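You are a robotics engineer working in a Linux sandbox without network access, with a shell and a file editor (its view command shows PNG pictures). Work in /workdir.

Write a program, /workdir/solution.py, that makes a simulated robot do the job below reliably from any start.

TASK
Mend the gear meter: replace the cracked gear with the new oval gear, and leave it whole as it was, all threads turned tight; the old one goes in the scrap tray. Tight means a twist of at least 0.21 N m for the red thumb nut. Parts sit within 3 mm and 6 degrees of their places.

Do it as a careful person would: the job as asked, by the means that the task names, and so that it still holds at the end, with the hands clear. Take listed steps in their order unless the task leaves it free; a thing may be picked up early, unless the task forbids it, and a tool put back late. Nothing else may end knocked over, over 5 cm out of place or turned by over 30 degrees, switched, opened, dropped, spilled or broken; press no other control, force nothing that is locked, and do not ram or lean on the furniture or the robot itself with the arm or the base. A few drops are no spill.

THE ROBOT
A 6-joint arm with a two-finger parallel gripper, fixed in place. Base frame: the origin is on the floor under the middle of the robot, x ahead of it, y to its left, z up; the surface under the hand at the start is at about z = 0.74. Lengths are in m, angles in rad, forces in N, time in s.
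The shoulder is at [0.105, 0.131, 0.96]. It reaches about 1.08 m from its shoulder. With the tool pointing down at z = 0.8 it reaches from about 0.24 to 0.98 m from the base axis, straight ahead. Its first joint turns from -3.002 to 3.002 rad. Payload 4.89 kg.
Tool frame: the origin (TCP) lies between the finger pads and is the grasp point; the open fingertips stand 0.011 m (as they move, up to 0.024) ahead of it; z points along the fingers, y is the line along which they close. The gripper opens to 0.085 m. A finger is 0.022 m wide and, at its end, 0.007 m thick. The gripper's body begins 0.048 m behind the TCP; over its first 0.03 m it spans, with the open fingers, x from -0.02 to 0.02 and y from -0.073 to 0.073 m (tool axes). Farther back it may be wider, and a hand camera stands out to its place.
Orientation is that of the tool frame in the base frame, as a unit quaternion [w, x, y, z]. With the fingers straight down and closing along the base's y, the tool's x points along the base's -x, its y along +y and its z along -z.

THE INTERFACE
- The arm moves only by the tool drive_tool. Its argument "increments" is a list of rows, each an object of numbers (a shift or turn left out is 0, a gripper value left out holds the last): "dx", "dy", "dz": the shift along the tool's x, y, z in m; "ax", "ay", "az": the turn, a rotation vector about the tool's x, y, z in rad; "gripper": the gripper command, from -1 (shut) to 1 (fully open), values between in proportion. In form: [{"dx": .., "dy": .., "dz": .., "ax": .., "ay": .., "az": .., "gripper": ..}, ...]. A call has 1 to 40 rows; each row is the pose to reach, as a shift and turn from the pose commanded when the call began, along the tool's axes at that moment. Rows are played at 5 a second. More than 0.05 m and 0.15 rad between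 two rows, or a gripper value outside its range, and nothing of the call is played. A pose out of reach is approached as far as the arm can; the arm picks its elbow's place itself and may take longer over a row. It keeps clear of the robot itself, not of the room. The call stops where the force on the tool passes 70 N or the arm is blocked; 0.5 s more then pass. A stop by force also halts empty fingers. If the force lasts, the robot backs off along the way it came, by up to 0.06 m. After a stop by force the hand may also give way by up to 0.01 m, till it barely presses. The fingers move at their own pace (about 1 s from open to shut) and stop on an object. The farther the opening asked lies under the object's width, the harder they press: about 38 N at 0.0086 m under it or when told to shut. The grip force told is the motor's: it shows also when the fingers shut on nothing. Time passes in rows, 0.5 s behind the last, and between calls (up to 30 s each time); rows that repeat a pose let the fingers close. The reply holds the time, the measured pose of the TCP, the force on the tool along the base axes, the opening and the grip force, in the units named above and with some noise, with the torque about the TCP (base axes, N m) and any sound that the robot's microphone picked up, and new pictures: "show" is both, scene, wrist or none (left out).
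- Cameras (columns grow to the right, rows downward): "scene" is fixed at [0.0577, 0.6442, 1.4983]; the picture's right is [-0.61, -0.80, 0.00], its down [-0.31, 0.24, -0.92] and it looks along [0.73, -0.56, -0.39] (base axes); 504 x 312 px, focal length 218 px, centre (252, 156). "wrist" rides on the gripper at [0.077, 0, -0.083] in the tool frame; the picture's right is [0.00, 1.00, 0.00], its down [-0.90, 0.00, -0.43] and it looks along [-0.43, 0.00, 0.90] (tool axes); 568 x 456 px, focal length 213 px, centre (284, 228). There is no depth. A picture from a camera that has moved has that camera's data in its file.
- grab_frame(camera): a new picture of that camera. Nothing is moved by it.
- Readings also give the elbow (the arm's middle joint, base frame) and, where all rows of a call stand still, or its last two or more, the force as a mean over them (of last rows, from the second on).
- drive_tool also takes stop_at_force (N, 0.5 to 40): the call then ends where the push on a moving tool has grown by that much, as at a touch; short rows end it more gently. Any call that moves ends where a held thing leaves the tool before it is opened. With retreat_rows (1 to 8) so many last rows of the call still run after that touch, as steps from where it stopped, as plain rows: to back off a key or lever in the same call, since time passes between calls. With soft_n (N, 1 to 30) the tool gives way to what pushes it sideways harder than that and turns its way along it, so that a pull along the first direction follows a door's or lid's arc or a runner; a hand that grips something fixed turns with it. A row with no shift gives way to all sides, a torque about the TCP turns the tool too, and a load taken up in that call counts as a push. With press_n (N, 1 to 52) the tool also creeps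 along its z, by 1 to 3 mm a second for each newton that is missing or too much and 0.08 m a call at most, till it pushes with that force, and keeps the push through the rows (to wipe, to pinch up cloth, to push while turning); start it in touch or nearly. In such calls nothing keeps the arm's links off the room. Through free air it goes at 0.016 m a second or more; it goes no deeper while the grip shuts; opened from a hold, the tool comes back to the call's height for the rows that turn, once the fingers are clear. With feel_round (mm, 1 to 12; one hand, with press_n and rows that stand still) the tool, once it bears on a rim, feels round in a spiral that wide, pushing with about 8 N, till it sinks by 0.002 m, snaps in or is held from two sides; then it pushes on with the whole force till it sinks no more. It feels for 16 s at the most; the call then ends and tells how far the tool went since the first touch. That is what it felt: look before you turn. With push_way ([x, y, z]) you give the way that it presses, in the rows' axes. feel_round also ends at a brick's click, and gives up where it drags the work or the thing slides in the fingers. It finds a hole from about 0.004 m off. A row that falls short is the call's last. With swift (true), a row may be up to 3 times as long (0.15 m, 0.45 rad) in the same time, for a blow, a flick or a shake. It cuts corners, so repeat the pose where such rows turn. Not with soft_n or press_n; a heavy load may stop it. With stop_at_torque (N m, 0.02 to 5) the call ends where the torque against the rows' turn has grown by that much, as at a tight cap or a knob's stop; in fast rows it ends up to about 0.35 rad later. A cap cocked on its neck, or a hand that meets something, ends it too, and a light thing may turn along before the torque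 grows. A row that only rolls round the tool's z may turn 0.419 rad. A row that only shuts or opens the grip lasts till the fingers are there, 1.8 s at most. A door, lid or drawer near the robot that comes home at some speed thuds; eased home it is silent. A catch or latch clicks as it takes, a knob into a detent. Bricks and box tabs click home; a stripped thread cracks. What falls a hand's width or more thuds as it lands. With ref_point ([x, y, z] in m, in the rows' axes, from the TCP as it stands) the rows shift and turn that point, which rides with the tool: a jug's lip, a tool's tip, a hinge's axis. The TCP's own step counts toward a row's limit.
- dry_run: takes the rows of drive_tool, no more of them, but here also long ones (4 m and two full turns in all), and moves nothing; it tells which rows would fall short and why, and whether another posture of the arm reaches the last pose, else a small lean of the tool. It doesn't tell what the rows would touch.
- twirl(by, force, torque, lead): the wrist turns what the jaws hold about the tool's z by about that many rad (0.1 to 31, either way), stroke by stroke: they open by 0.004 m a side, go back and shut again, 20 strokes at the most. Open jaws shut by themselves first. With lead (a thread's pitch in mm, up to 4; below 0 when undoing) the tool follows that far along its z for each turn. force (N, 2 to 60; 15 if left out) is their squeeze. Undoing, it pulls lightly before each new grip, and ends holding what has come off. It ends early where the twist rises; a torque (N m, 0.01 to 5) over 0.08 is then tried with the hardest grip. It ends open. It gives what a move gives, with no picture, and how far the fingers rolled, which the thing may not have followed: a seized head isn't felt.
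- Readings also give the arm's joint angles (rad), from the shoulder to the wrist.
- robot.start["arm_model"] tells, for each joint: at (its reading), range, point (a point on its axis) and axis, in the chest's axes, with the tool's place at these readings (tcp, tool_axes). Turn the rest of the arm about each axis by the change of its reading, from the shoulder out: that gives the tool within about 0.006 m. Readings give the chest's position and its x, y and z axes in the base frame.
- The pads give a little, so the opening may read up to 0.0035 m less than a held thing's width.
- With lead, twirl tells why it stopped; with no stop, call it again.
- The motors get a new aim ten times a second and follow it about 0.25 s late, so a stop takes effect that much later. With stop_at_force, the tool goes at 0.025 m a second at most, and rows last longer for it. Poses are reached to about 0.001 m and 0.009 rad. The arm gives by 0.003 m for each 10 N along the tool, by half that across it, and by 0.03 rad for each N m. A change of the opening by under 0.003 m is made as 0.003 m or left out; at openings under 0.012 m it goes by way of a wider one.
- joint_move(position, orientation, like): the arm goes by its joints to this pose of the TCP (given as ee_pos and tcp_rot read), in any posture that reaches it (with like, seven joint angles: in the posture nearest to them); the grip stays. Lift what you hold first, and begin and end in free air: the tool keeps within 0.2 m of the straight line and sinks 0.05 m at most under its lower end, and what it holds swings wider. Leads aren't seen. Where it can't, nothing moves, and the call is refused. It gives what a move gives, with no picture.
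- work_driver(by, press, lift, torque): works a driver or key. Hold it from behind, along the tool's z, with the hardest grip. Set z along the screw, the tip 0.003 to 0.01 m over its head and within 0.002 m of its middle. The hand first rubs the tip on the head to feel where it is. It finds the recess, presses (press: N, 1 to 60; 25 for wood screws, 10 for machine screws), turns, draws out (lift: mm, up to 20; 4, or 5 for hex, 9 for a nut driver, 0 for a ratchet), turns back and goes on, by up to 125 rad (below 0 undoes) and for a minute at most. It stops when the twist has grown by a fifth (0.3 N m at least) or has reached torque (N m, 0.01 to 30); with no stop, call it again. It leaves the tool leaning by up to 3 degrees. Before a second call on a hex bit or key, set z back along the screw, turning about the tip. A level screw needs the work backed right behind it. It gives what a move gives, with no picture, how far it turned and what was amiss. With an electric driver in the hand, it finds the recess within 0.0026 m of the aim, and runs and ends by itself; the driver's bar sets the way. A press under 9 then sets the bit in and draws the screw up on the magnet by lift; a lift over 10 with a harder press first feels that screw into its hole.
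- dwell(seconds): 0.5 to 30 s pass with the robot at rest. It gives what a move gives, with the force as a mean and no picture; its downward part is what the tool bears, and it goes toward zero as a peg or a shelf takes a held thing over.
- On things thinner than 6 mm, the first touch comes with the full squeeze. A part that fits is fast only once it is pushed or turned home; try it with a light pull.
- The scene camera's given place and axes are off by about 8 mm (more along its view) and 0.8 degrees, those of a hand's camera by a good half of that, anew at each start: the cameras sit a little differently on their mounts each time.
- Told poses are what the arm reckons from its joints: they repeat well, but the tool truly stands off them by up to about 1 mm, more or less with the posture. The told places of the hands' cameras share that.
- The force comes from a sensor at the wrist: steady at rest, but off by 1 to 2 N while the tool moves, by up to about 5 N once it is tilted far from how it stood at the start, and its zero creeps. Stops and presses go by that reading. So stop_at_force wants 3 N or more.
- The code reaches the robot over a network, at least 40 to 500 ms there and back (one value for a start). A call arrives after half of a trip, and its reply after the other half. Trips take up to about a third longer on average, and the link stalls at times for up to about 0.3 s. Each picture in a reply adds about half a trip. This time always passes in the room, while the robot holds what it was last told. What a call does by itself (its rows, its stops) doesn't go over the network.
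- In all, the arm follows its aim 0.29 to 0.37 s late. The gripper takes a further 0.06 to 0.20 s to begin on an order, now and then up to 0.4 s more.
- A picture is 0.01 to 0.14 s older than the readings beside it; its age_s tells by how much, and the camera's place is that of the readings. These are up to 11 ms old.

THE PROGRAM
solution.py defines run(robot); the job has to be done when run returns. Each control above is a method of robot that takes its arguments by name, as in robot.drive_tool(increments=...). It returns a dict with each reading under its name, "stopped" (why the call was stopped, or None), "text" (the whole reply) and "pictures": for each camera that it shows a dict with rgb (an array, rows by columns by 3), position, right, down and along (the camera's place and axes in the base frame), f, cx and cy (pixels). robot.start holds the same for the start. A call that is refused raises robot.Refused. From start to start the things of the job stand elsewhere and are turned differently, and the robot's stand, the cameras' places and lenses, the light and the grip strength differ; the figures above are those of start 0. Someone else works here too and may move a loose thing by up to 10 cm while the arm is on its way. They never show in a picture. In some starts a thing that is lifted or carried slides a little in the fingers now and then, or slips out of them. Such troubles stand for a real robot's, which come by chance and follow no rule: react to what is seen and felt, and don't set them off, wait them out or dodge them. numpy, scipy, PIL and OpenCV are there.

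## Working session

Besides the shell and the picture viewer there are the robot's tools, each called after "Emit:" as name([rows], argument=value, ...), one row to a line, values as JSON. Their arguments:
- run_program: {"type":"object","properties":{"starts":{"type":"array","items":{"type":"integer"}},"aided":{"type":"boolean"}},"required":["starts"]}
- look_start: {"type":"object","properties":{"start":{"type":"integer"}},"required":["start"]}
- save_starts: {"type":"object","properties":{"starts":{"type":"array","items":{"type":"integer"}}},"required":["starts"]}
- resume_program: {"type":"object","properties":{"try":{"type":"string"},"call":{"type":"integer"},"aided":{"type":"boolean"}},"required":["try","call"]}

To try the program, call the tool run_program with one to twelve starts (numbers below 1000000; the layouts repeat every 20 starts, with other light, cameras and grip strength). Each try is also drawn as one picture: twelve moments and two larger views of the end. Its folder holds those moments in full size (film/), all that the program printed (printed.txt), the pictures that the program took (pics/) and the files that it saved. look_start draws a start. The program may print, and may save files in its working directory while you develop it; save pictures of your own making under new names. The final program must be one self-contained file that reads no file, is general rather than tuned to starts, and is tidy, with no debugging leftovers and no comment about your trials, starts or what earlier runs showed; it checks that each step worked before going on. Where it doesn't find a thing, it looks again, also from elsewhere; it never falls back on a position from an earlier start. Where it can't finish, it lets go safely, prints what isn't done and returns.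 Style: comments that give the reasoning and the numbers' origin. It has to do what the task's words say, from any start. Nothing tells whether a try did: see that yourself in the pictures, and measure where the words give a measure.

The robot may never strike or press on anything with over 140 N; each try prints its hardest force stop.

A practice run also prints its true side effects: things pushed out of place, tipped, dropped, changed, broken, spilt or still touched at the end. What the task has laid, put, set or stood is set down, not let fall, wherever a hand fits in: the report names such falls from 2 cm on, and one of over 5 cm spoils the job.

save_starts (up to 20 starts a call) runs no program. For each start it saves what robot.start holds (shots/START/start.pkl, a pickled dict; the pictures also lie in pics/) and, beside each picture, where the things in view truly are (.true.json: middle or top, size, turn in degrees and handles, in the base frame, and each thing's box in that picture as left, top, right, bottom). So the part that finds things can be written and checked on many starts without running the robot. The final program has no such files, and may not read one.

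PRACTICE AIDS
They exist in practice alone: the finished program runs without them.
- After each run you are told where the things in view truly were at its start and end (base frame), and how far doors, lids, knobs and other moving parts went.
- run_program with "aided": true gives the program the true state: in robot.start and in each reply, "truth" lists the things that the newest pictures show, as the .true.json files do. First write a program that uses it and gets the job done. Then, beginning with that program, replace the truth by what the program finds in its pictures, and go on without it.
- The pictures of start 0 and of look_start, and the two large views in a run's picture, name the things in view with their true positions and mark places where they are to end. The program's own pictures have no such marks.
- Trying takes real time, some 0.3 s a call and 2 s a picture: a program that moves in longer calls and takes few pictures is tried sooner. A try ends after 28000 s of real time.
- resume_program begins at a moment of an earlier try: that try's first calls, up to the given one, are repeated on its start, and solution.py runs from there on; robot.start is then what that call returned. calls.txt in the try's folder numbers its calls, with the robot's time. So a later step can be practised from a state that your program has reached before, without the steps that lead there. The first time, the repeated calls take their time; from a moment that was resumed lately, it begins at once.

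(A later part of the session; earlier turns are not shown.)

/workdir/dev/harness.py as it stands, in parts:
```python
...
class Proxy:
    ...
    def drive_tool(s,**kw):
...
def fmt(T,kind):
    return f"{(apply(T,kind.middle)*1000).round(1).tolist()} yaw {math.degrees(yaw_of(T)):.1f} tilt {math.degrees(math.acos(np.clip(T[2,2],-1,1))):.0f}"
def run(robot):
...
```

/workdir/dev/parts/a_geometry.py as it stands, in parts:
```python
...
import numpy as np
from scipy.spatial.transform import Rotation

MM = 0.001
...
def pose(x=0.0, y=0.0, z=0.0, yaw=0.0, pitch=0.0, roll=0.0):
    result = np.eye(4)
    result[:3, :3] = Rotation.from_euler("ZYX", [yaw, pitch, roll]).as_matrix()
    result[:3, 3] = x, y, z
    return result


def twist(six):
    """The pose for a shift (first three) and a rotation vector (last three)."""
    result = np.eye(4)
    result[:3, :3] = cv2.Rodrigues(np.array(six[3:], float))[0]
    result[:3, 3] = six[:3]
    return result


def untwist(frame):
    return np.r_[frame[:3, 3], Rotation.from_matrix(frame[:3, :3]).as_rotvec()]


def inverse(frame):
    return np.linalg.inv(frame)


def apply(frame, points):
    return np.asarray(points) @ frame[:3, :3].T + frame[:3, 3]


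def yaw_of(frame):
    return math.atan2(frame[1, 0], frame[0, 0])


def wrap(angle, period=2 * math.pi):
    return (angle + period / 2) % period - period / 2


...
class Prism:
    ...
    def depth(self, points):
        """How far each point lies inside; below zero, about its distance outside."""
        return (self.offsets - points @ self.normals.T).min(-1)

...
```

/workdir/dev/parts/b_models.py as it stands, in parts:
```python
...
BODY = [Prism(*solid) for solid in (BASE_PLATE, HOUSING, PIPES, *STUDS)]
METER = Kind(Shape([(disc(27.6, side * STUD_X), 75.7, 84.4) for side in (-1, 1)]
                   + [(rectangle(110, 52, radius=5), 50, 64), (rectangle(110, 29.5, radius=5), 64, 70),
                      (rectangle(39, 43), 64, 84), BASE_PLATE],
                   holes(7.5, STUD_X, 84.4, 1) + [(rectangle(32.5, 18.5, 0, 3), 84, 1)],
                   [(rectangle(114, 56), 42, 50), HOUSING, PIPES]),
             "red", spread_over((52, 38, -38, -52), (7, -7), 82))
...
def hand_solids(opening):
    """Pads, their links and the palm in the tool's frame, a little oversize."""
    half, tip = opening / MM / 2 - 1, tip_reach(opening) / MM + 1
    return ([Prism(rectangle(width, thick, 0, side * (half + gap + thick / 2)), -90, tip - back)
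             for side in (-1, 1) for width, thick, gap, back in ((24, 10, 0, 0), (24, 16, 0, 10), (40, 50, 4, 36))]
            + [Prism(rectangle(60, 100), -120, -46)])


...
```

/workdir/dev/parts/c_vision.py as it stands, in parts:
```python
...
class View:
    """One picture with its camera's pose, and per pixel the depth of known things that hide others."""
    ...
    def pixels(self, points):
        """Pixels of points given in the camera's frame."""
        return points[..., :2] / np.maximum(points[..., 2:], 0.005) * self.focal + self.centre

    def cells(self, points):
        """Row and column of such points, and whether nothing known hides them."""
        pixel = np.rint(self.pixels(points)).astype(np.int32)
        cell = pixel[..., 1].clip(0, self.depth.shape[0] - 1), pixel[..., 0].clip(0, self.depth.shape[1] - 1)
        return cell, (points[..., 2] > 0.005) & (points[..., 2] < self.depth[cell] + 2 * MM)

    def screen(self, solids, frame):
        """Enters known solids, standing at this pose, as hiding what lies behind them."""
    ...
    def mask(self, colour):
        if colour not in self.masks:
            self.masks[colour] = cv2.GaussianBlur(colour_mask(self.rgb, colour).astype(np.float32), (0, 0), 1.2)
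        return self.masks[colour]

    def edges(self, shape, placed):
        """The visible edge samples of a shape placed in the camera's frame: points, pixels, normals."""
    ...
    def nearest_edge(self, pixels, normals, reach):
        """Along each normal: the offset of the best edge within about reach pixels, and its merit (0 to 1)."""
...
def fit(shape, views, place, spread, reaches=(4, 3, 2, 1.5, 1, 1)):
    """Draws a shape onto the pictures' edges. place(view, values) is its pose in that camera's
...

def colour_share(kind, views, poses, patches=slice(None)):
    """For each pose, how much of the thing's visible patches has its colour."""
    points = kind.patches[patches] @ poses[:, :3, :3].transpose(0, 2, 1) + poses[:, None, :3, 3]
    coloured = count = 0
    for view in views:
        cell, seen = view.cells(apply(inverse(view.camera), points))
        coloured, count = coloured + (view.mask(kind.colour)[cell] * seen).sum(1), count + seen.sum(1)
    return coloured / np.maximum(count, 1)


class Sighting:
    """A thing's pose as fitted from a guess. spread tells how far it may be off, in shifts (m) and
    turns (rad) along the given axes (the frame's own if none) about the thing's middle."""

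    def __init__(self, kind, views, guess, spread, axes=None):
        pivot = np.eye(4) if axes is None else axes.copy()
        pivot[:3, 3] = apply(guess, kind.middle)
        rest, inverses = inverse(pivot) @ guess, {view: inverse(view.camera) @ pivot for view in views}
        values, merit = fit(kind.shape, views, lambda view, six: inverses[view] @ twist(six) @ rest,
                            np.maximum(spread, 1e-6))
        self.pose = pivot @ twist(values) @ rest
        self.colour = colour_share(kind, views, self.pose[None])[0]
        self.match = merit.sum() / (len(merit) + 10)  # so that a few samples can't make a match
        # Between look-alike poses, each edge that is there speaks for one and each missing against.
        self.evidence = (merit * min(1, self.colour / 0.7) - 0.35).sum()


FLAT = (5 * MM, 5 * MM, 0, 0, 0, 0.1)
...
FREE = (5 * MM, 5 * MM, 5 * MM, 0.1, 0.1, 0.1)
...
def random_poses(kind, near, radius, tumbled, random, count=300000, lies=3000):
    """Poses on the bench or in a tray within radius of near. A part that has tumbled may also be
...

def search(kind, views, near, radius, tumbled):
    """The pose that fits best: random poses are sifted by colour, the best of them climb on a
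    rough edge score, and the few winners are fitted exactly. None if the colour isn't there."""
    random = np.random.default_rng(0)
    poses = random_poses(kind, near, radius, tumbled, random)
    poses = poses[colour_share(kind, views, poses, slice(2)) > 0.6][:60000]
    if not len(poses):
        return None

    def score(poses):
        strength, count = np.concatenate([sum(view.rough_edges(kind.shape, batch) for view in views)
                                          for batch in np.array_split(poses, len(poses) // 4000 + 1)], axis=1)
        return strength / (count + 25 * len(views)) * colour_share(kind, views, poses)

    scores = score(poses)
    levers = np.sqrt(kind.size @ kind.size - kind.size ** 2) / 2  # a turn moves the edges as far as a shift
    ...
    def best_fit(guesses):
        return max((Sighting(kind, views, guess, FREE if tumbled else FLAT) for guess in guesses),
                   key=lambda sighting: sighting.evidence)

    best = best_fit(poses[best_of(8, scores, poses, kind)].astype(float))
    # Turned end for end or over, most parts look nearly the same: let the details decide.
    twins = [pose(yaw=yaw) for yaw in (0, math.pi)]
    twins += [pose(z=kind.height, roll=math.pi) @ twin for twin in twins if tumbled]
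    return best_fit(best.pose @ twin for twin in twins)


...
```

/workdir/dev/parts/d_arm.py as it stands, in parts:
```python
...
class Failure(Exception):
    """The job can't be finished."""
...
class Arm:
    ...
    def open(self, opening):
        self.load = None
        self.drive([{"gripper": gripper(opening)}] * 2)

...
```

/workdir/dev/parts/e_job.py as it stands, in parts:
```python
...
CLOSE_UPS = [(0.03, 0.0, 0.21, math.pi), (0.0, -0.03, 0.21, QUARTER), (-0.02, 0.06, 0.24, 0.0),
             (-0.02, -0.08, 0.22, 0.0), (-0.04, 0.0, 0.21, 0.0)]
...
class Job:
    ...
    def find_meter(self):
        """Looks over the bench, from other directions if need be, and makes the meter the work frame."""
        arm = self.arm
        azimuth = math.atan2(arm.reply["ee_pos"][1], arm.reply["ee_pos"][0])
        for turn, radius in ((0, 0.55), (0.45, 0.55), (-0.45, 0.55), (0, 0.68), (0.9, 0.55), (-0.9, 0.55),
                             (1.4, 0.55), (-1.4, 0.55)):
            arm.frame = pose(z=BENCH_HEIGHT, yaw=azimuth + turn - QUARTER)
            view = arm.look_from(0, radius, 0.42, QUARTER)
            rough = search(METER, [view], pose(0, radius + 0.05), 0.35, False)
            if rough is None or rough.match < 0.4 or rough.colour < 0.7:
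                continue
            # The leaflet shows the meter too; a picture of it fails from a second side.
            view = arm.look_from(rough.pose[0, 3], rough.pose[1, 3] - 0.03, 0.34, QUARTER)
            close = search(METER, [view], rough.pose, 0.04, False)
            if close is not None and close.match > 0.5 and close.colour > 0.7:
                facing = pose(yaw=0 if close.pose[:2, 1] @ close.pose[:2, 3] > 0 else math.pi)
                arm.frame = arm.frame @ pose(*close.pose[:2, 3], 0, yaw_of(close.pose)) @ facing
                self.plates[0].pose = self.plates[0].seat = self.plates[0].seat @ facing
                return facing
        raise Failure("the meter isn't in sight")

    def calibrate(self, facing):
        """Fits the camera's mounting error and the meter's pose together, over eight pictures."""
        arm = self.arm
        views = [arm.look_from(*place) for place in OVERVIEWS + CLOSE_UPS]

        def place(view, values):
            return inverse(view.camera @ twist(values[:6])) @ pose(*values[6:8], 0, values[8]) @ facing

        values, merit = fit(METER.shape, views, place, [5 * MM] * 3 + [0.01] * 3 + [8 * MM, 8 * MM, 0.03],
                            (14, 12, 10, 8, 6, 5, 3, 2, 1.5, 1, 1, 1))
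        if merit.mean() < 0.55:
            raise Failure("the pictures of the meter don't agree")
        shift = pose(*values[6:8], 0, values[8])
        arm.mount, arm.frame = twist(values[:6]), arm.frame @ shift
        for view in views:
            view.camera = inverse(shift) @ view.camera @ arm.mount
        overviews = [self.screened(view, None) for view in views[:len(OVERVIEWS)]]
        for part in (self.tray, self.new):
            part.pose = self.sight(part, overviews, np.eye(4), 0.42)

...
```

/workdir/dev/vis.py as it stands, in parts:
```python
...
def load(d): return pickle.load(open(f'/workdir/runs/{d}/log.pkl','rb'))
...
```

```bash
cd /workdir && sed -n 18,112p runs/014_start101/trace.txt | cut -c1-170
```

```text
18 36 look<look_from<calibrate<run [56.7, -80.2, 136.0] h-0 F[0.6, -0.8, 0.7] w85.1  PIC8
19 38 move<travel<look_from<calibrate [36.9, 0.4, 127.5] h-0 F[0.0, -0.7, 0.6] w85.1 
20 40 look<look_from<calibrate<run [37.1, 0.3, 127.6] h-0 F[0.0, -0.7, 0.4] w85.1  PIC9
21 45 move<travel<go_to_nut<unscrew [-45.5, -0.5, 125.6] h-34 F[0.0, -0.9, 0.8] w33.4 
22 47 move<travel<go_to_nut<unscrew [-43.8, -0.2, 113.0] h-34 F[-0.7, -0.5, 0.3] w33.4 
23 48 move<travel<go_to_nut<unscrew [-45.3, -0.5, 113.3] h-35 F[0.5, -0.4, 0.6] w33.4 
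24 49 move<travel<go_to_nut<unscrew [-45.4, 0.7, 113.3] h-34 F[0.5, -0.1, 1.1] w33.4 
25 52 feel<go_to_nut<unscrew<run [-44.9, -0.1, 100.3] h-34 F[-0.4, -0.4, 0.3] w33.4 
26 53 move<go_to_nut<unscrew<run [-45.1, -0.3, 99.3] h-35 F[0.4, -0.5, 1.2] w33.4 
27 54 move<go_to_nut<unscrew<run [-44.9, -0.2, 99.3] h-34 F[0.2, -0.2, 0.8] w33.4 
28 56 move<go_to_nut<unscrew<run [-44.4, 0.5, 99.4] h-35 F[0.1, -0.5, 1.0] w33.4 
29 65 strokes<unscrew<run<run [-44.7, 0.1, 100.4] h-34 F[-0.3, -0.4, 0.1] w34.6 
30 75 strokes<unscrew<run<run [-45.1, 0.0, 100.6] h-34 F[0.4, 0.2, 0.4] w33.4 
31 85 strokes<unscrew<run<run [-44.7, 0.2, 101.8] h-34 F[0.0, -0.3, 0.2] w33.8 
32 94 strokes<unscrew<run<run [-44.7, 0.2, 102.8] h-34 F[0.8, -0.3, 0.1] w33.4 
33 103 strokes<unscrew<run<run [-44.7, 0.3, 103.0] h-34 F[-0.3, -0.2, 0.3] w33.4 
34 112 strokes<unscrew<run<run [-44.8, 0.3, 103.7] h-35 F[0.5, -0.3, -0.2] w33.8 
35 121 strokes<unscrew<run<run [-45.1, 0.5, 104.3] h-34 F[-0.3, -0.3, 1.0] w33.4 
36 130 strokes<unscrew<run<run [-45.1, 0.3, 105.0] h-35 F[0.3, 0.2, 0.6] w33.8 
37 139 strokes<unscrew<run<run [-45.2, 0.6, 105.7] h-34 F[0.4, -0.8, 0.5] w33.4 
38 149 strokes<unscrew<run<run [-44.6, 0.7, 106.4] h-35 F[0.0, -0.4, 0.6] w33.4 
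39 159 strokes<unscrew<run<run [-45.1, 0.4, 107.3] h-34 F[0.0, -1.1, 1.0] w33.4 
40 160 unscrew<run<run<<module> [-45.7, -1.0, 107.4] h-34 F[-4.3, 1.1, 1.7] w28.1 
41 162 feel<unscrew<run<run [-45.7, -1.0, 107.4] h-34 F[-0.6, -1.1, 0.6] w28.1 stopped in row 3: the force on the tool changed by as much a
42 163 move<unscrew<run<run [-45.7, -1.0, 107.4] h-34 F[-5.0, 2.3, 1.0] w28.1 
43 165 open<unscrew<run<run [-45.8, -1.0, 107.4] h-34 F[0.0, -1.0, 0.8] w34.6 
44 174 strokes<unscrew<run<run [-44.9, 0.4, 107.8] h-34 F[0.0, -0.7, 0.6] w33.4 
45 178 strokes<unscrew<run<run [-45.2, 0.4, 108.0] h-34 F[-0.1, -0.4, 0.8] w33.4 
46 180 unscrew<run<run<<module> [-45.9, -0.6, 107.9] h-34 F[-3.3, 1.4, 1.6] w27.7 
47 181 feel<unscrew<run<run [-45.9, -0.6, 107.9] h-34 F[-0.5, -0.4, 0.6] w27.7 stopped in row 3: the force on the tool changed by as much a
48 182 move<unscrew<run<run [-45.9, -0.6, 107.9] h-34 F[-2.8, 1.1, 0.8] w27.7 
49 184 open<unscrew<run<run [-45.4, 0.1, 108.0] h-34 F[1.0, -1.0, 0.0] w34.6 
50 193 strokes<unscrew<run<run [-45.0, 0.5, 108.9] h-34 F[0.1, 0.0, 0.4] w34.6 
51 197 strokes<unscrew<run<run [-45.5, 0.1, 109.0] h-34 F[0.0, -0.4, 0.7] w33.8 
52 199 unscrew<run<run<<module> [-46.0, -0.9, 109.0] h-34 F[-2.6, 0.8, 1.2] w27.4 
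53 200 feel<unscrew<run<run [-46.0, -0.9, 109.0] h-34 F[-0.9, 0.1, 0.6] w27.4 stopped in row 3: the force on the tool changed by as much a
54 202 move<unscrew<run<run [-46.0, -0.9, 109.0] h-34 F[-2.8, 1.6, 0.8] w27.4 
55 203 open<unscrew<run<run [-45.7, 0.0, 108.8] h-34 F[0.6, -0.7, 0.2] w33.8 
56 213 strokes<unscrew<run<run [-45.6, 0.3, 109.3] h-34 F[0.1, -0.6, 0.5] w34.6 
57 217 strokes<unscrew<run<run [-45.6, 0.0, 110.1] h-34 F[-0.2, -1.1, 0.2] w34.6 
58 219 unscrew<run<run<<module> [-46.4, -0.8, 110.1] h-34 F[-2.3, 0.2, 1.2] w27.4 
59 220 feel<unscrew<run<run [-46.3, -0.8, 110.1] h-34 F[-0.4, -0.6, 0.6] w27.4 stopped in row 3: the force on the tool changed by as much a
60 222 move<unscrew<run<run [-46.3, -0.8, 110.1] h-34 F[-2.3, 0.6, 0.9] w27.4 
61 223 open<unscrew<run<run [-45.5, 0.1, 110.1] h-34 F[-0.3, -1.2, 0.6] w34.6 
62 233 strokes<unscrew<run<run [-45.2, 0.4, 111.1] h-34 F[0.2, -1.1, 0.6] w33.4 
63 236 strokes<unscrew<run<run [-45.5, 0.3, 111.0] h-34 F[-0.1, -0.8, 1.0] w34.6 
64 238 unscrew<run<run<<module> [-44.9, 1.4, 114.1] h-34 F[0.7, -0.7, 1.7] w0.0 stopped in row 1: the held thing left the tool; the commande
65 239 feel<unscrew<run<run [-45.6, 0.7, 114.0] h-34 F[0.2, -0.9, 0.7] w0.0 
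66 241 move<unscrew<run<run [-45.5, 0.9, 113.9] h-34 F[-2.0, -0.5, 7.4] w0.0 
67 243 open<unscrew<run<run [-45.5, 0.9, 114.0] h-34 F[0.0, -1.0, 0.9] w33.8 
68 244 move<travel<look_from<choose_spot [-46.0, -0.2, 121.8] h-34 F[0.5, -0.8, 0.5] w33.8 
69 248 move<travel<look_from<choose_spot [50.1, -112.0, 257.8] h90 F[0.3, -0.8, -0.5] w85.1 
70 250 look<look_from<choose_spot<bring [50.0, -112.0, 257.7] h90 F[0.3, -0.7, -0.3] w85.1  PIC10
71 253 move<travel<take<bring [-45.5, -1.3, 126.0] h0 F[-0.1, -1.4, 1.4] w39.9 
72 254 move<travel<take<bring [-45.4, 0.0, 126.2] h-0 F[0.0, -0.6, 0.8] w39.9 
73 256 move<travel<take<bring [-45.3, 0.0, 126.2] h-0 F[-0.1, -0.8, 0.4] w39.9 
74 259 feel<take<bring<take_off [-44.2, 0.3, 103.3] h0 F[0.0, -1.0, 0.9] w39.9 
75 261 close_on<take<bring<take_off [-44.5, -3.7, 103.6] h0 F[-12.5, 0.1, 3.4] w27.4 
76 263 feel<carry<lay_down<bring [-44.4, -3.8, 103.6] h0 F[-0.7, -0.6, 0.5] w27.4 stopped in row 6: the force on the tool changed by as much a
77 264 feel<let_go<bring<take_off [-44.5, -3.8, 103.6] h0 F[0.4, -0.4, 1.0] w27.4 stopped in row 3: the force on the tool changed by as much a
78 266 open<let_go<bring<take_off [-44.5, -3.8, 103.6] h0 F[0.7, -0.6, 0.4] w39.1 
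79 271 feel<let_go<bring<take_off [-44.2, -3.7, 138.6] h0 F[0.1, 0.0, -0.2] w39.1 
80 274 move<travel<look_from<choose_spot [49.9, -111.9, 256.7] h90 F[0.3, -0.1, -0.1] w85.1 
81 275 look<look_from<choose_spot<bring [49.8, -111.8, 256.6] h90 F[0.5, 0.1, -0.2] w85.1  PIC11
82 279 move<travel<look_from<views_of [-48.6, -65.7, 187.2] h0 F[-0.2, -1.0, 0.8] w85.1 
83 280 look<look_from<views_of<look_at [-48.5, -65.7, 187.3] h0 F[0.0, -0.8, 1.1] w85.1  PIC12
84 282 move<travel<look_from<views_of [62.5, -74.1, 186.6] h-0 F[-0.1, -0.1, 0.6] w85.1 
85 283 look<look_from<views_of<look_at [62.2, -74.0, 186.6] h-0 F[0.0, -0.1, 0.4] w85.1  PIC13
86 285 move<travel<look_from<views_of [51.3, 46.1, 187.2] h-0 F[0.1, -0.8, 0.8] w85.1 
87 286 look<look_from<views_of<look_at [51.5, 46.1, 187.4] h-0 F[0.0, -0.8, 1.0] w85.1  PIC14
88 288 move<travel<look_from<views_of [-7.6, -4.3, 157.3] h0 F[0.3, -0.9, 0.3] w85.1 
89 289 look<look_from<views_of<look_at [-7.3, -4.3, 157.2] h0 F[0.4, -0.9, 0.1] w85.1  PIC15
90 293 move<travel<look_from<views_of [129.2, -0.9, 127.0] h0 F[-0.2, -0.3, 1.1] w85.1 
91 294 look<look_from<views_of<look_at [129.0, -0.8, 126.9] h0 F[-0.3, -0.5, 1.1] w85.1  PIC16
92 296 move<travel<look_from<views_of [59.8, -20.1, 127.3] h0 F[0.8, -0.2, 1.0] w85.1 
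93 297 look<look_from<views_of<look_at [59.8, -20.0, 127.2] h0 F[0.6, -0.3, 0.7] w85.1  PIC17
94 299 move<travel<look_from<views_of [49.2, -60.5, 186.3] h0 F[0.6, -0.8, 0.4] w85.1 
95 300 look<look_from<views_of<look_at [49.2, -60.4, 186.2] h0 F[0.7, -0.8, 0.1] w85.1  PIC18
96 302 move<travel<look_from<views_of [159.2, -71.2, 187.4] h0 F[0.1, -0.3, 0.9] w85.1 
97 303 look<look_from<views_of<look_at [159.1, -71.2, 187.5] h0 F[0.1, -0.3, 1.0] w85.1  PIC19
98 305 move<travel<look_from<views_of [149.9, 49.8, 186.1] h0 F[-0.3, -0.5, 0.6] w85.1 
99 306 look<look_from<views_of<look_at [150.1, 49.7, 186.3] h0 F[-0.1, -0.7, 0.6] w85.1  PIC20
100 308 move<travel<look_from<views_of [89.1, 0.4, 157.3] h0 F[0.3, -1.2, 0.8] w85.1 
101 309 look<look_from<views_of<look_at [89.3, 0.4, 157.1] h0 F[0.3, -1.2, 1.1] w85.1  PIC21
102 315 move<travel<look_from<views_of [49.0, -112.7, 257.1] h90 F[0.7, -0.8, 0.5] w85.1 
103 316 look<look_from<views_of<find [49.1, -112.6, 257.2] h90 F[0.8, -0.8, 1.0] w85.1  PIC22
104 319 move<travel<look_from<views_of [-200.1, 57.2, 257.3] h90 F[-0.2, -1.0, 0.9] w85.1 
105 320 look<look_from<views_of<find [-199.7, 57.3, 257.4] h90 F[-0.2, -0.9, 1.0] w85.1  PIC23
106 323 move<travel<look_from<views_of [120.5, 57.2, 256.3] h90 F[0.7, 1.1, 1.0] w85.1 
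107 324 look<look_from<views_of<find [120.4, 57.2, 256.3] h90 F[0.7, 0.8, 0.9] w85.1  PIC24
108 330 move<travel<look_from<views_of [397.1, -21.9, 186.8] h-0 F[0.5, -0.7, 0.6] w85.1 
109 331 look<look_from<views_of<look_at [396.9, -21.8, 186.9] h0 F[0.4, -0.6, 0.6] w85.1  PIC25
110 333 move<travel<look_from<views_of [506.4, -31.9, 187.5] h0 F[0.5, -0.3, 0.4] w85.1 
111 334 look<look_from<views_of<look_at [506.4, -31.7, 187.3] h0 F[0.4, -0.4, 0.6] w85.1  PIC26
112 335 move<travel<look_from<views_of [498.8, 46.3, 186.5] h0 F[0.2, -0.7, 0.8] w85.1 
```

```bash
cd /workdir && sed -n 20,62p runs/014_start102/trace.txt | cut -c1-170; cat dev/showlog.py; cat dev/vis.py
```

```text
20 37 look<look_from<calibrate<run [36.3, 0.0, 127.4] h0 F[-0.1, -0.3, 0.0] w85.1  PIC9
21 43 move<travel<go_to_nut<unscrew [-45.1, -0.5, 125.2] h-34 F[-0.1, -0.4, -0.1] w33.6 
22 44 move<travel<go_to_nut<unscrew [-44.9, -0.5, 114.0] h-34 F[-0.3, -0.6, 0.5] w33.6 
23 45 move<travel<go_to_nut<unscrew [-44.6, 1.0, 112.8] h-35 F[-0.2, -0.1, 0.7] w33.6 
24 46 move<travel<go_to_nut<unscrew [-44.9, -0.5, 114.0] h-34 F[0.0, -0.2, 0.1] w33.6 
25 49 feel<go_to_nut<unscrew<run [-44.9, -0.2, 99.7] h-35 F[0.0, 0.0, 0.1] w33.6 
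26 50 move<go_to_nut<unscrew<run [-45.2, 0.4, 98.8] h-34 F[-0.1, -0.4, 0.4] w33.6 
27 51 move<go_to_nut<unscrew<run [-44.8, -0.6, 99.9] h-35 F[-0.2, -0.3, 0.2] w33.6 
28 52 move<go_to_nut<unscrew<run [-45.2, 0.3, 99.9] h-34 F[-0.4, -0.3, 0.3] w33.6 
29 62 strokes<unscrew<run<run [-45.3, 0.1, 100.1] h-35 F[-0.1, -0.1, -0.1] w34.3 
30 71 strokes<unscrew<run<run [-45.4, 0.2, 100.9] h-34 F[0.0, -0.5, 0.1] w34.3 
31 80 strokes<unscrew<run<run [-45.5, 0.3, 101.9] h-34 F[0.0, -0.3, 0.1] w33.9 
32 90 strokes<unscrew<run<run [-45.5, 0.3, 102.3] h-34 F[0.0, -0.5, 0.1] w33.9 
33 99 strokes<unscrew<run<run [-45.4, 0.2, 103.1] h-34 F[-0.2, -0.1, -0.1] w33.9 
34 109 strokes<unscrew<run<run [-45.4, 0.2, 103.0] h-35 F[-0.3, -0.5, 0.0] w33.9 
35 119 strokes<unscrew<run<run [-45.4, 0.3, 103.9] h-35 F[-0.1, -0.2, 0.1] w33.9 
36 128 strokes<unscrew<run<run [-45.6, 0.2, 104.9] h-34 F[-0.2, -0.2, -0.1] w34.3 
37 136 strokes<unscrew<run<run [-45.6, 0.2, 105.6] h-34 F[0.1, -0.3, 0.1] w33.6 
38 146 strokes<unscrew<run<run [-45.5, 0.2, 106.5] h-34 F[-0.4, -0.4, 0.0] w33.9 
39 156 strokes<unscrew<run<run [-45.4, 0.2, 107.0] h-34 F[-0.3, -0.4, -0.3] w33.9 
40 157 unscrew<run<run<<module> [-45.3, 0.0, 107.2] h-34 F[0.0, -0.3, -0.1] w27.6 
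41 158 feel<unscrew<run<run [-45.2, 0.1, 109.9] h-34 F[-0.1, -0.4, -0.3] w27.6 
42 160 move<unscrew<run<run [-45.5, 0.7, 107.1] h-34 F[-0.4, -0.3, -0.3] w27.6 
43 161 open<unscrew<run<run [-45.5, 0.7, 107.1] h-34 F[-0.2, -0.2, -0.2] w34.3 
44 162 move<travel<look_from<choose_spot [-45.5, 0.6, 125.0] h-34 F[-0.2, -0.5, -0.3] w34.3 
45 166 move<travel<look_from<choose_spot [49.9, -112.9, 256.3] h90 F[-0.1, 0.4, -0.4] w85.1 
46 167 look<look_from<choose_spot<bring [49.9, -112.8, 256.2] h90 F[0.1, 0.4, -0.6] w85.1  PIC10
47 171 move<travel<take<bring [-45.2, 0.4, 126.7] h-0 F[-0.3, -0.5, 0.1] w39.2 
48 172 move<travel<take<bring [-44.7, -0.5, 126.9] h-0 F[-0.3, -0.2, 0.0] w39.2 
49 173 move<travel<take<bring [-45.2, 0.3, 125.8] h0 F[-0.2, -0.3, 0.1] w39.2 
50 176 feel<take<bring<take_off [-44.9, -0.4, 103.5] h-0 F[0.0, -0.2, 0.1] w39.2 
51 178 close_on<take<bring<take_off [-45.0, -0.1, 103.7] h-0 F[1.8, 0.6, 0.8] w27.6 
52 180 feel<carry<lay_down<bring [-44.9, -0.4, 114.3] h-0 F[0.1, -0.1, -0.9] w27.6 
53 182 move<carry<lay_down<bring [-44.9, 0.1, 125.1] h-0 F[-0.2, -0.2, -0.5] w27.6 
54 184 move<carry<lay_down<bring [-36.2, -206.4, 123.8] h-0 F[0.1, 0.0, -0.1] w27.6 
55 185 move<lower<lay_down<bring [-36.2, -206.5, 40.6] h0 F[-0.2, -0.1, -0.2] w27.6 
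56 188 feel<lower<lay_down<bring [-35.3, -206.1, 25.7] h0 F[-0.3, -0.5, 0.3] w27.6 stopped in row 10: the force on the tool changed by as much 
57 189 open<release<lay_down<bring [-35.3, -206.1, 25.7] h0 F[-0.4, -0.3, 0.2] w39.2 
58 190 move<release<lay_down<bring [-35.4, -206.0, 61.0] h0 F[0.0, -0.1, -0.5] w39.2 
59 192 move<travel<go_to_nut<unscrew [-35.5, -205.8, 124.1] h0 F[0.2, -0.6, -0.6] w39.2 
60 194 move<travel<go_to_nut<unscrew [45.6, 0.1, 125.4] h-35 F[-0.4, -0.4, -0.3] w34.3 
61 195 move<travel<go_to_nut<unscrew [45.4, -0.3, 112.9] h-35 F[0.0, -0.1, -0.3] w34.3 
62 196 move<travel<go_to_nut<unscrew [44.9, 0.7, 113.9] h-35 F[0.0, -0.4, -0.3] w34.3 
import sys,pickle,numpy as np
from PIL import Image, ImageDraw
def show(items,out,cols=4,scale=1,crop=None):
    ims=[]
    for tag,rgb in items:
        im=Image.fromarray(np.asarray(rgb).astype(np.uint8))
        if crop: im=im.crop(crop)
        im=im.resize((int(im.width*scale),int(im.height*scale)),Image.LANCZOS)
        ImageDraw.Draw(im).text((3,3),tag,fill=(255,0,255)); ims.append(im)
    w=max(i.width for i in ims);h=max(i.height for i in ims); cols=min(cols,len(ims))
    W=Image.new('RGB',(w*cols,h*((len(ims)+cols-1)//cols)))
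    for i,im in enumerate(ims): W.paste(im,(w*(i%cols),h*(i//cols)))
    W.save(out)
import sys,pickle,time
for f in ('a_geometry','b_models','c_vision'): exec(compile(open(f'/workdir/dev/parts/{f}.py').read(),f,'exec'))
sys.path.insert(0,'/workdir/dev'); from showlog import show
np.set_printoptions(suppress=True,linewidth=160)
def tool_of(r):
    q=r['tcp_rot']; T=np.eye(4); T[:3,:3]=Rotation.from_quat([q[1],q[2],q[3],q[0]]).as_matrix(); T[:3,3]=r['ee_pos']; return T
def told_of(r):
    p=r['pictures']['wrist']; T=np.eye(4); T[:3,:3]=Rotation.from_matrix(np.c_[p['right'],p['down'],p['along']]).as_matrix(); T[:3,3]=p['position']; return T
def load(d): return pickle.load(open(f'/workdir/runs/{d}/log.pkl','rb'))
def truth(r,name): return [t for t in r['truth'] if name in t['name'] and 'centre' in t]
class Run:
    def __init__(s,d):
        s.L=load(d); cal=[r for t,r in s.L if t in('cal','over')]
        s.white=np.median(s.L[0][1]['pictures']['wrist']['rgb'][:250].reshape(-1,3),0)
        c=truth(cal[-1],'counter')[0]; s.M=pose(*c['centre'][:2],0.74,math.radians(c['yaw'])); s.mount=np.eye(4)
        V=[s.view(r) for r in cal]
        q,m=fit(METER.shape,V,lambda v,q: inverse(v.camera@twist(q[:6]))@pose(*q[6:]),[.005]*3+[.01]*3+[.003,.003,.00003,.01],(12,8,6,5,3,2,1.5,1,1,1))
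        s.q=q; s.m=m.mean(); s.M0=s.M; s.M=s.M@pose(*q[6:]); s.mount=twist(q[:6])
    def view(s,r,body=False):
        if isinstance(r,int): r=s.L[r][1]
        v=View(r['pictures']['wrist'],s.white,inverse(s.M)@told_of(r)@s.mount); v.raw=r['pictures']['wrist']['rgb']; v.r=r
        v.tool=inverse(s.M)@tool_of(r); v.screen(hand_solids(r['gripper_width']),v.tool)
        if body: v.screen(BODY,np.eye(4))
        return v
    def tru(s,r,name,near=None):
        if isinstance(r,int): r=s.L[r][1]
        c=truth(r,name)
        if not c: return None
        near=inverse(s.M0)@tool_of(r)[:,3] if near is None else near
        t=min(c,key=lambda t:np.linalg.norm(apply(inverse(s.M0),t['centre'])[:2]-near[:2]))
        return apply(inverse(s.M0),t['centre']),wrap(math.radians(t['yaw'])-yaw_of(s.M0)),t['tilt']
def draw(v,kind,T,scale=3,pad=15):
    pts,px,n=v.edges(kind.shape,inverse(v.camera)@T)
    if not len(px): return np.zeros((9,9,3),np.uint8)
    lo=np.maximum(px.min(0).astype(int)-pad,0); hi=px.max(0).astype(int)+pad
    im=cv2.resize(np.ascontiguousarray(v.raw[lo[1]:hi[1],lo[0]:hi[0]]).astype(np.uint8),None,fx=scale,fy=scale,interpolation=cv2.INTER_CUBIC)
    for p in px: cv2.circle(im,tuple(np.round((p-lo+0.5)*scale-0.5).astype(int).tolist()),1,(0,255,255),-1)
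    return im
def tilt(T): return round(math.degrees(math.acos(np.clip(T[2,2],-1,1))))
KINDS={'nut':NUT,'counter':COUNTER,'cover':COVER,'sealing':SEALING,'cracked':OLD_GEAR,'oval':NEW_GEAR,'rotor':ROTOR}
```

```bash
cd /workdir && cat > dev/v2.py <<'E'
import sys,pickle,time
for f in ('a_geometry','b_models','c_vision','d_arm','e_job'): exec(compile(open(f'/workdir/dev/parts/{f}.py').read(),f,'exec'))
sys.path.insert(0,'/workdir/dev'); from showlog import show
np.set_printoptions(suppress=True,linewidth=160,precision=2)
def tool_of(r):
    q=r['tcp_rot']; T=np.eye(4); T[:3,:3]=Rotation.from_quat([q[1],q[2],q[3],q[0]]).as_matrix(); T[:3,3]=r['ee_pos']; return T
def told_of(r):
    p=r['pictures']['wrist']; T=np.eye(4); T[:3,:3]=Rotation.from_matrix(np.c_[p['right'],p['down'],p['along']]).as_matrix(); T[:3,3]=p['position']; return T
class Log:
    def __init__(s,d):
        s.__dict__.update(pickle.load(open(f'/workdir/runs/{d}/log2.pkl','rb')))
    def raw(s,i): return s.log[i][1]['pictures']['wrist']['rgb']
    def view(s,i,body=False):
        r=s.log[i][1]
        v=View(r['pictures']['wrist'],s.white,inverse(s.frame)@told_of(r)@s.mount); v.raw=r['pictures']['wrist']['rgb']; v.r=r
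        v.tool=inverse(s.frame)@tool_of(r); v.screen(hand_solids(r['gripper_width']),v.tool)
        if body: v.screen(BODY,np.eye(4))
        return v
    def show(s,idx,out='/tmp/o.png',cols=3,scale=1,crop=(0,0,568,300)): show([(f'{i} {s.log[i][0][5:45]}',s.raw(i)) for i in idx],out,cols,scale,crop)
def draw(v,kind,T,scale=3,pad=15):
    pts,px,n=v.edges(kind.shape,inverse(v.camera)@T)
    if not len(px): return np.zeros((9,9,3),np.uint8)
    lo=np.maximum(px.min(0).astype(int)-pad,0); hi=px.max(0).astype(int)+pad
    im=cv2.resize(np.ascontiguousarray(v.raw[lo[1]:hi[1],lo[0]:hi[0]]).astype(np.uint8),None,fx=scale,fy=scale,interpolation=cv2.INTER_CUBIC)
    for p in px: cv2.circle(im,tuple(np.round((p-lo+0.5)*scale-0.5).astype(int).tolist()),1,(0,255,255),-1)
    return im
def fmt(T,kind):
    return f"{(apply(T,kind.middle)*1000).round(1).tolist()} yaw {math.degrees(yaw_of(T)):.1f} tilt {math.degrees(math.acos(np.clip(T[2,2],-1,1))):.0f}"
E
cat > /tmp/a.py <<'E'
exec(open('/workdir/dev/v2.py').read())
for d in ('014_start101','014_start102'):
    L=Log(d); print(L.frame[:3,3]*1000,math.degrees(yaw_of(L.frame)),untwist(L.mount)*1000)
L=Log('014_start101')
show([(str(i),draw(L.view(i),METER,np.eye(4),2)) for i in range(2,10)],'/tmp/o.png',4)
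E
python3 /tmp/a.py
```

```text
[724.05 -55.79 740.  ] -90.00760411899148 [  0.54  -1.16  -4.27   7.8  -10.39   2.57]
[619.72 -60.11 740.  ] -89.93790923694743 [ 0.6   2.13 -6.05 -0.18 -2.2   3.33]
```

View /tmp/o.png

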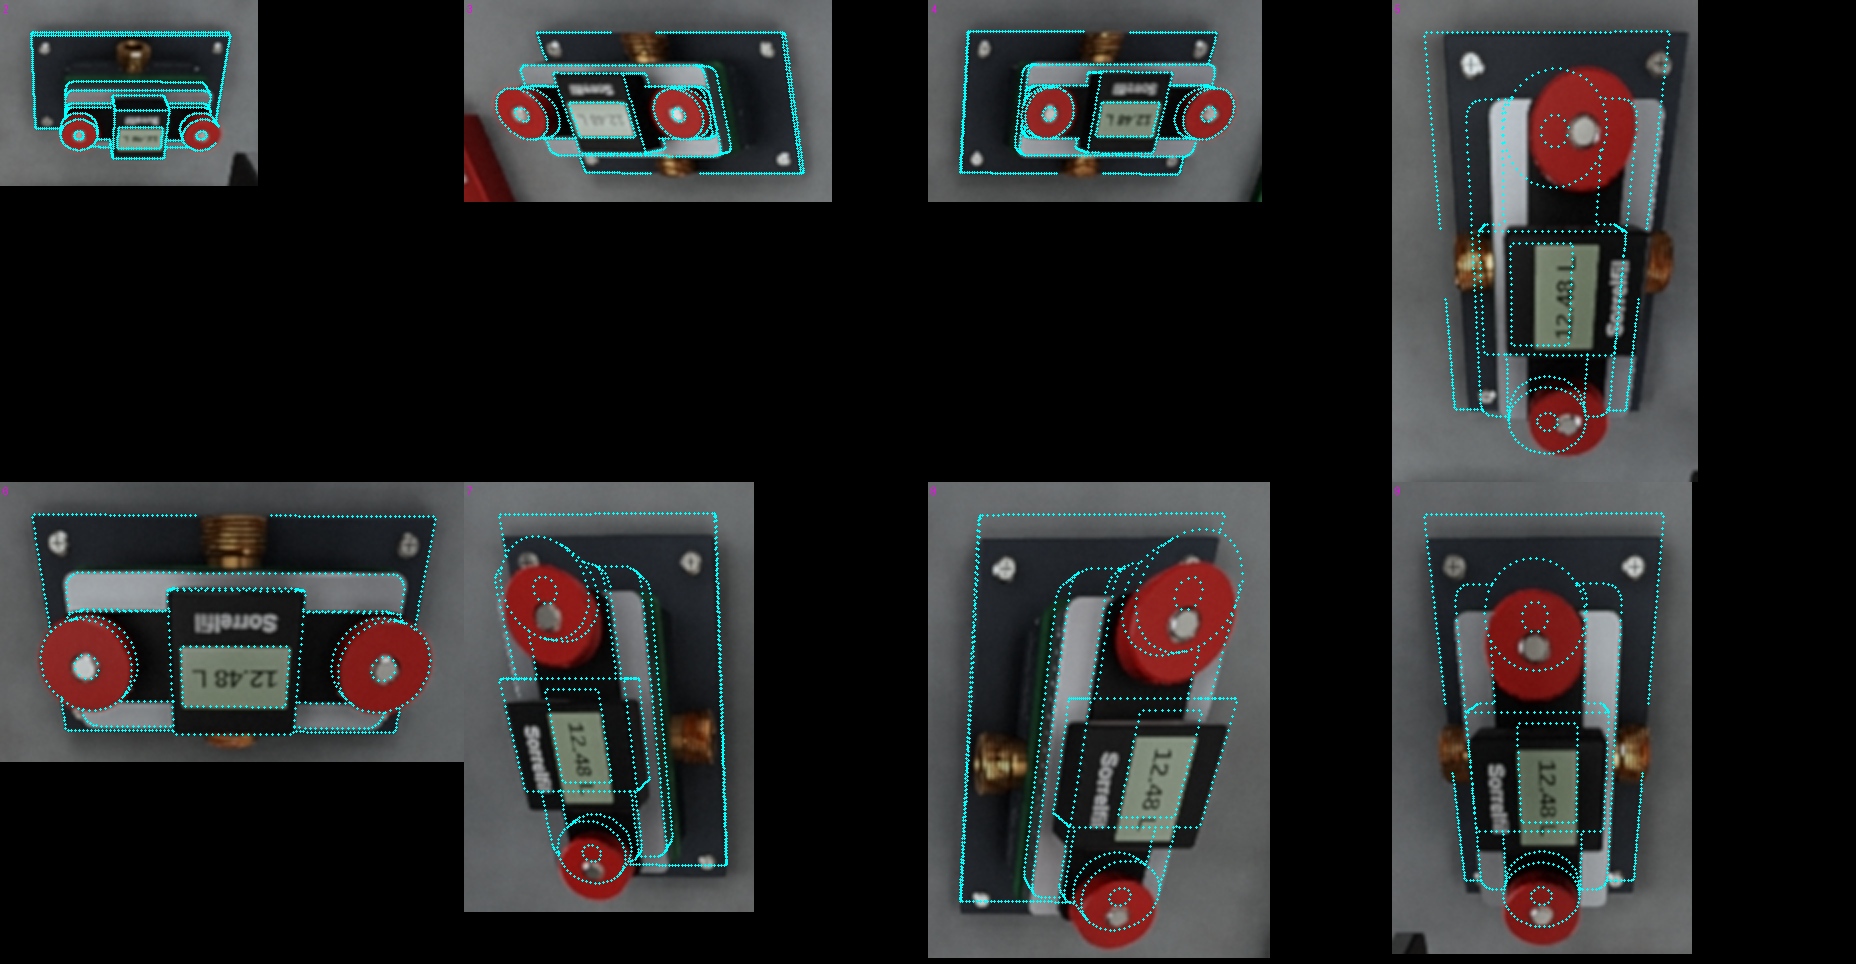

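```bash
cd /workdir && cat > solution.py <<'E'
import numpy as np
def run(robot):
    r=robot.drive_tool(increments=[{'dz':0.04},{'dz':0.08},{'dz':0.12},{'dz':0.12}])
    p=np.array(r['ee_pos']); c=np.zeros(3); p0=p.copy(); f=open('out.txt','w')
    for d in [(0,0,0),(0,0,0),(0,.5,0),(0,.5,0),(0,.5,0),(0,-.5,0),(0,-.5,0),(0,-.5,0),(0,.2,0),(0,-.2,0),(0,.2,0),(0,.2,0),(0,0,0),(.5,0,0),(.5,0,0),(-.5,0,0),(-.5,0,0),(0,10,0),(0,-10,0),(0,10,0),(0,-10,0),(0,0,10),(0,0,10),(0,0,-10),(0,0,-10),(0,0,0)]:
        row=dict(zip(('dx','dy','dz'),(np.array(d)/1000).tolist())); r=robot.drive_tool(increments=[row,row]); c+=np.array(d)*(-1,1,-1)
        print(d,((np.array(r['ee_pos'])-p0)*1000-c).round(1),file=f)
    for n in (1,2,4,8):
      for s in (1,-1,1,-1):
        d=(0,10*s,0); row=dict(zip(('dx','dy','dz'),(np.array(d)/1000).tolist())); r=robot.drive_tool(increments=[row]*n); c+=np.array(d)*(-1,1,-1)
        print(n,d,((np.array(r['ee_pos'])-p0)*1000-c).round(1),file=f)
    print(r['text'],file=f); f.close()
E

```

```text
(no output)
```

Emit:
run_program(starts=[0], aided=true)

```text
start 0: the program ran to its end; ended at 56 s after 43 calls; force stops 0; side effects: none; picture: runs/015_start0/film.png
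truly, at the start (base frame, m): oval gear middle [0.666, 0.47, 0.755], turned -74.0 degrees; sealing plate middle [0.67, 0.14, 0.786], turned -90.0 degrees; bearing cover middle [0.67, 0.14, 0.797], turned -90.0 degrees; counter head middle [0.67, 0.14, 0.814], turned -90.0 degrees; red thumb nut middle [0.67, 0.185, 0.818], turned -90.0 degrees; red thumb nut middle [0.67, 0.095, 0.818], turned -90.0 degrees; scrap tray top [0.72, -0.075, 0.744], turned -90.0 degrees; scrap tray middle [0.72, -0.075, 0.751], turned -90.0 degrees; red lead middle [0.601, -0.292, 0.743]; red plug middle [0.708, -0.26, 0.746], turned -90.0 degrees; spanner middle [0.41, 0.295, 0.744], turned -87.0 degrees; gear meter leaflet middle [0.916, 0.115, 0.873], turned -87.0 degrees; red plug middle [0.708, -0.324, 0.746], turned -90.0 degrees
truly, at the end (base frame, m): oval gear middle [0.666, 0.47, 0.755], turned -74.0 degrees; sealing plate middle [0.67, 0.14, 0.786], turned -90.0 degrees; bearing cover middle [0.67, 0.14, 0.797], turned -90.0 degrees; counter head middle [0.67, 0.14, 0.814], turned -90.0 degrees; red thumb nut middle [0.67, 0.185, 0.818], turned -90.0 degrees; red thumb nut middle [0.67, 0.095, 0.818], turned -90.0 degrees; scrap tray top [0.72, -0.075, 0.744], turned -90.0 degrees; scrap tray middle [0.72, -0.075, 0.751], turned -90.0 degrees; red lead middle [0.601, -0.292, 0.743]; red plug middle [0.708, -0.26, 0.746], turned -90.0 degrees; spanner middle [0.41, 0.295, 0.744], turned -87.0 degrees; red plug middle [0.708, -0.324, 0.746], turned -90.0 degrees; gear meter leaflet middle [0.916, 0.115, 0.873], turned -87.0 degrees; blue lead middle [0.602, -0.412, 0.743]; blue plug middle [0.71, -0.38, 0.746], turned -90.0 degrees; green spares tray middle [0.72,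 0.345, 0.745], turned -90.0 degrees
```

```bash
cd /workdir && cat runs/015*/out.txt
```

```text
(0, 0, 0) [0.  0.  0.1]
(0, 0, 0) [0.  0.  0.1]
(0, 0.5, 0) [ 0.  -0.5  0.1]
(0, 0.5, 0) [-0.2  0.4 -0.1]
(0, 0.5, 0) [-0.2 -0.1 -0.1]
(0, -0.5, 0) [-0.2  0.4 -0.1]
(0, -0.5, 0) [ 0.  -0.8  0.2]
(0, -0.5, 0) [ 0.  -0.2  0.2]
(0, 0.2, 0) [ 0.  -0.4  0.2]
(0, -0.2, 0) [ 0.  -0.2  0.2]
(0, 0.2, 0) [ 0.  -0.4  0.2]
(0, 0.2, 0) [ 0.  -0.6  0.2]
(0, 0, 0) [ 0.  -0.6  0.2]
(0.5, 0, 0) [-0.3  0.4  0.3]
(0.5, 0, 0) [0.2 0.4 0.2]
(-0.5, 0, 0) [-0.3  0.4  0.2]
(-0.5, 0, 0) [-0.2 -0.5 -0.1]
(0, 10, 0) [-0.2 -0.1  0.3]
(0, -10, 0) [-0.3 -0.6  0.4]
(0, 10, 0) [-0.1  0.1  0.3]
(0, -10, 0) [ 0.2 -0.5  0.2]
(0, 0, 10) [ 0.2 -0.2  0.6]
(0, 0, 10) [ 0.1 -0.2 -0. ]
(0, 0, -10) [ 0.2 -0.2  0.6]
(0, 0, -10) [ 0.  -0.1  0.3]
(0, 0, 0) [ 0.  -0.1  0.2]
1 (0, 10, 0) [-0.3 -0.2  0.2]
1 (0, -10, 0) [-0.1 -0.5  0.2]
1 (0, 10, 0) [-0.2  0.4  0.3]
1 (0, -10, 0) [-0.5 -0.6  0. ]
2 (0, 10, 0) [-0.1  0.2  0.1]
2 (0, -10, 0) [-0.4 -0.4  0.1]
2 (0, 10, 0) [-0.7 -0.2 -0.1]
2 (0, -10, 0) [-0.2 -0.3  0.4]
4 (0, 10, 0) [-0.1  0.3  0.2]
4 (0, -10, 0) [0.  0.1 0.1]
4 (0, 10, 0) [-0.5  0.   0.1]
4 (0, -10, 0) [0.1 0.3 0.2]
8 (0, 10, 0) [-0.2 -0.2  0.1]
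8 (0, -10, 0) [-0.3 -0.4  0.3]
8 (0, 10, 0) [-0.6 -0.3  0.1]
8 (0, -10, 0) [-0.3 -0.2  0. ]
time: 56.1
ee_pos: [0.5278, -0.018, 0.9009]
tcp_rot: [0.001, -0.001, 1.0, 0.0]
force: [-0.1, 0.6, 0.1]
mean force: [-0.23, 0.54, 0.03]
torque: [-0.07, -0.01, 0.0]
gripper_width: 0.0852
grasp_force: 0.1
joint angles: [-0.328, 0.091, 0.0, 2.14, 2.232, 1.571, -0.33]
elbow: [0.0988, -0.0062, 1.3829]
joints allow a turn about the tool's z of: [3.316, -2.618]
chest position: [0.0001, -0.0001, 0.9599]
chest axes: [[1.0, 0.0, 0.0], [0.0, 1.0, 0.0], [0.0, 0.0, 1.0]]
```

```bash
cd /workdir && python3 - <<'E'
def sub(p,pairs):
    s=open(p).read()
    for a,b in pairs:
        if isinstance(a,tuple):
            i=s.index(a[0]); j=s.index(a[1],i); s=s[:i]+b+s[j:]
        else:
            assert s.count(a)==1,(s.count(a),a); s=s.replace(a,b)
    open(p,'w').write(s)
open('dev/sub.py','w').write('''def sub(p,*pairs):
    p='/workdir/dev/parts/'+p+'.py'; s=open(p).read()
    for a,b in pairs:
        if isinstance(a,tuple):
            assert s.count(a[0])==1,(s.count(a[0]),a)
            i=s.index(a[0]); j=s.index(a[1],i); s=s[:i]+b+s[j:]
        else:
            assert s.count(a)==1,(s.count(a),a); s=s.replace(a,b)
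    open(p,'w').write(s)
''')
E
cat > /tmp/e.py <<'E'
exec(open('/workdir/dev/sub.py').read())
sub('a_geometry',('from scipy.spatial','from scipy.optimize import least_squares\nfrom scipy.spatial'))
sub('c_vision',
(('def colour_share','class Sighting'),'''def patches_at(kind, poses, which=slice(None)):
    return kind.patches[which] @ poses[:, :3, :3].transpose(0, 2, 1) + poses[:, None, :3, 3]


def colour_share(kind, views, poses, which=slice(None)):
    """For each pose, how much of the thing's visible patches has its colour."""
    points, coloured, count = patches_at(kind, poses, which), 0, 0
    for view in views:
        cell, seen = view.cells(apply(inverse(view.camera), points))
        coloured, count = coloured + (view.mask(kind.colour)[cell] * seen).sum(1), count + seen.sum(1)
    return coloured / np.maximum(count, 1)


def clear_of(obstacles, kind, poses):
    """For each pose, whether the thing stays out of these solids (each list of them with its pose)."""
    points, clear = patches_at(kind, poses), np.ones(len(poses), bool)
    for solids, placed in obstacles:
        near = np.flatnonzero(np.linalg.norm(poses[:, :2, 3] - placed[:2, 3], axis=1) < 0.1 + kind.size[0] / 2)
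        local = apply(inverse(placed), points[near])
        for solid in solids:
            clear[near] &= (solid.depth(local) < MM).all(1)
    return clear


'''),
(('def search(','    def score('),'''def search(kind, views, near, radius, tumbled=False, possible=lambda poses: True):
    """The possible pose that fits best: random poses are sifted by colour, the best of them climb on
    a rough edge score, and the few winners are fitted exactly. None if the colour isn't there."""
    random = np.random.default_rng(0)
    poses = random_poses(kind, near, radius, tumbled, random)
    poses = poses[colour_share(kind, views, poses, slice(2)) > 0.6][:60000]
    if not len(poses):
        return None

'''),
('* colour_share(kind, views, poses)\n\n    scores','* colour_share(kind, views, poses) * possible(poses)\n\n    scores'),
('''        return max((Sighting(kind, views, guess, FREE if tumbled else FLAT) for guess in guesses),
                   key=lambda sighting: sighting.evidence)
''','''        return max((Sighting(kind, views, guess, FREE if tumbled else FLAT) for guess in guesses),
                   key=lambda sighting: (np.all(possible(sighting.pose[None])), sighting.evidence))
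'''),
('''    return best_fit(best.pose @ twin for twin in twins)
''','''    best = best_fit(best.pose @ twin for twin in twins)
    return best if np.all(possible(best.pose[None])) else None


def fit_camera(views, facing):
    """The camera's mounting error (six values) and the meter's shift and turn (three) that suit all
    pictures, and the worst picture's match. Each picture is first searched alone, since the error
    can shift it by more than the distance between two edges."""
    spread = np.array([5 * MM] * 3 + [0.01] * 3 + [8 * MM, 8 * MM, 0.03])
    alone = [(view, seen.pose) for view in views if (seen := search(METER, [view], np.eye(4), 0.03))]

    def place(view, values):
        return inverse(view.camera @ twist(values[:6])) @ pose(*values[6:8], 0, values[8]) @ facing

    def misfit(values):
        offsets = [view.pixels(apply(place(view, values * spread), METER.patches))
                   - view.pixels(apply(inverse(view.camera) @ pose(*seen[:3, 3], wrap(yaw_of(seen), math.pi))
                                       @ facing, METER.patches)) for view, seen in alone]
        return np.r_[np.ravel(offsets) / 2, values]

    start = least_squares(misfit, np.zeros(9), loss="soft_l1").x * spread
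    values = start + fit(METER.shape, views, lambda view, more: place(view, start + more), spread,
                         (4, 3, 3, 2, 2, 1.5, 1, 1, 1))[0]
    return values, min(view.nearest_edge(*view.edges(METER.shape, place(view, values))[1:], 1)[1].mean()
                       for view in views)
'''))
sub('e_job',
(('''        def place(view, values):''','        shift = pose(*values[6:8]'),'''        values, match = fit_camera(views, facing)
        if match < 0.45:
            raise Failure("the pictures of the meter don't agree")
'''),
('''OVERVIEWS + CLOSE_UPS]

''','''OVERVIEWS + CLOSE_UPS]
'''),
('0.05), 0.35, False)','0.05), 0.35)'),('0.04, False)','0.04)'))
E
python3 /tmp/e.py; cat > /tmp/a.py <<'E'
exec(open('/workdir/dev/v2.py').read())
for d,tr in (('014_start101',(720,-60)),('014_start102',(620,-60))):
    L=Log(d); L.mount=np.eye(4); V=[L.view(i) for i in range(2,10)]; t=time.time()
    q,m=fit_camera(V,np.eye(4)); print((L.frame@pose(*q[6:8],0,q[8]))[:2,3]*1000-tr,q*1000,m,time.time()-t)
    print([round(v.nearest_edge(*v.edges(METER.shape, inverse(v.camera@twist(q[:6]))@pose(*q[6:8],0,q[8]))[1:], 1)[1].mean(),2) for v in V])
    L=Log(d); V=[L.view(i) for i in range(2,10)];print([round(v.nearest_edge(*v.edges(METER.shape, inverse(v.camera))[1:], 1)[1].mean(),2) for v in V])
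E
python3 /tmp/a.py
```

```text
[0.32 0.48] [ -3.09  -4.59  -5.69   8.15 -10.78   3.13   3.73  -3.72  -0.55] 0.7088467285978403 5.096049070358276
[np.float64(0.73), np.float64(0.73), np.float64(0.71), np.float64(0.71), np.float64(0.71), np.float64(0.74), np.float64(0.74), np.float64(0.73)]
[np.float64(0.73), np.float64(0.75), np.float64(0.72), np.float64(0.31), np.float64(0.7), np.float64(0.44), np.float64(0.43), np.float64(0.46)]
[-0.28 -0.11] [ 0.6   2.13 -6.05 -0.19 -2.22  3.32  0.    0.    0.  ] 0.7994260206745284 4.863620281219482
[np.float64(0.8), np.float64(0.82), np.float64(0.83), np.float64(0.85), np.float64(0.82), np.float64(0.8), np.float64(0.82), np.float64(0.84)]
[np.float64(0.8), np.float64(0.82), np.float64(0.83), np.float64(0.85), np.float64(0.82), np.float64(0.8), np.float64(0.82), np.float64(0.84)]
```

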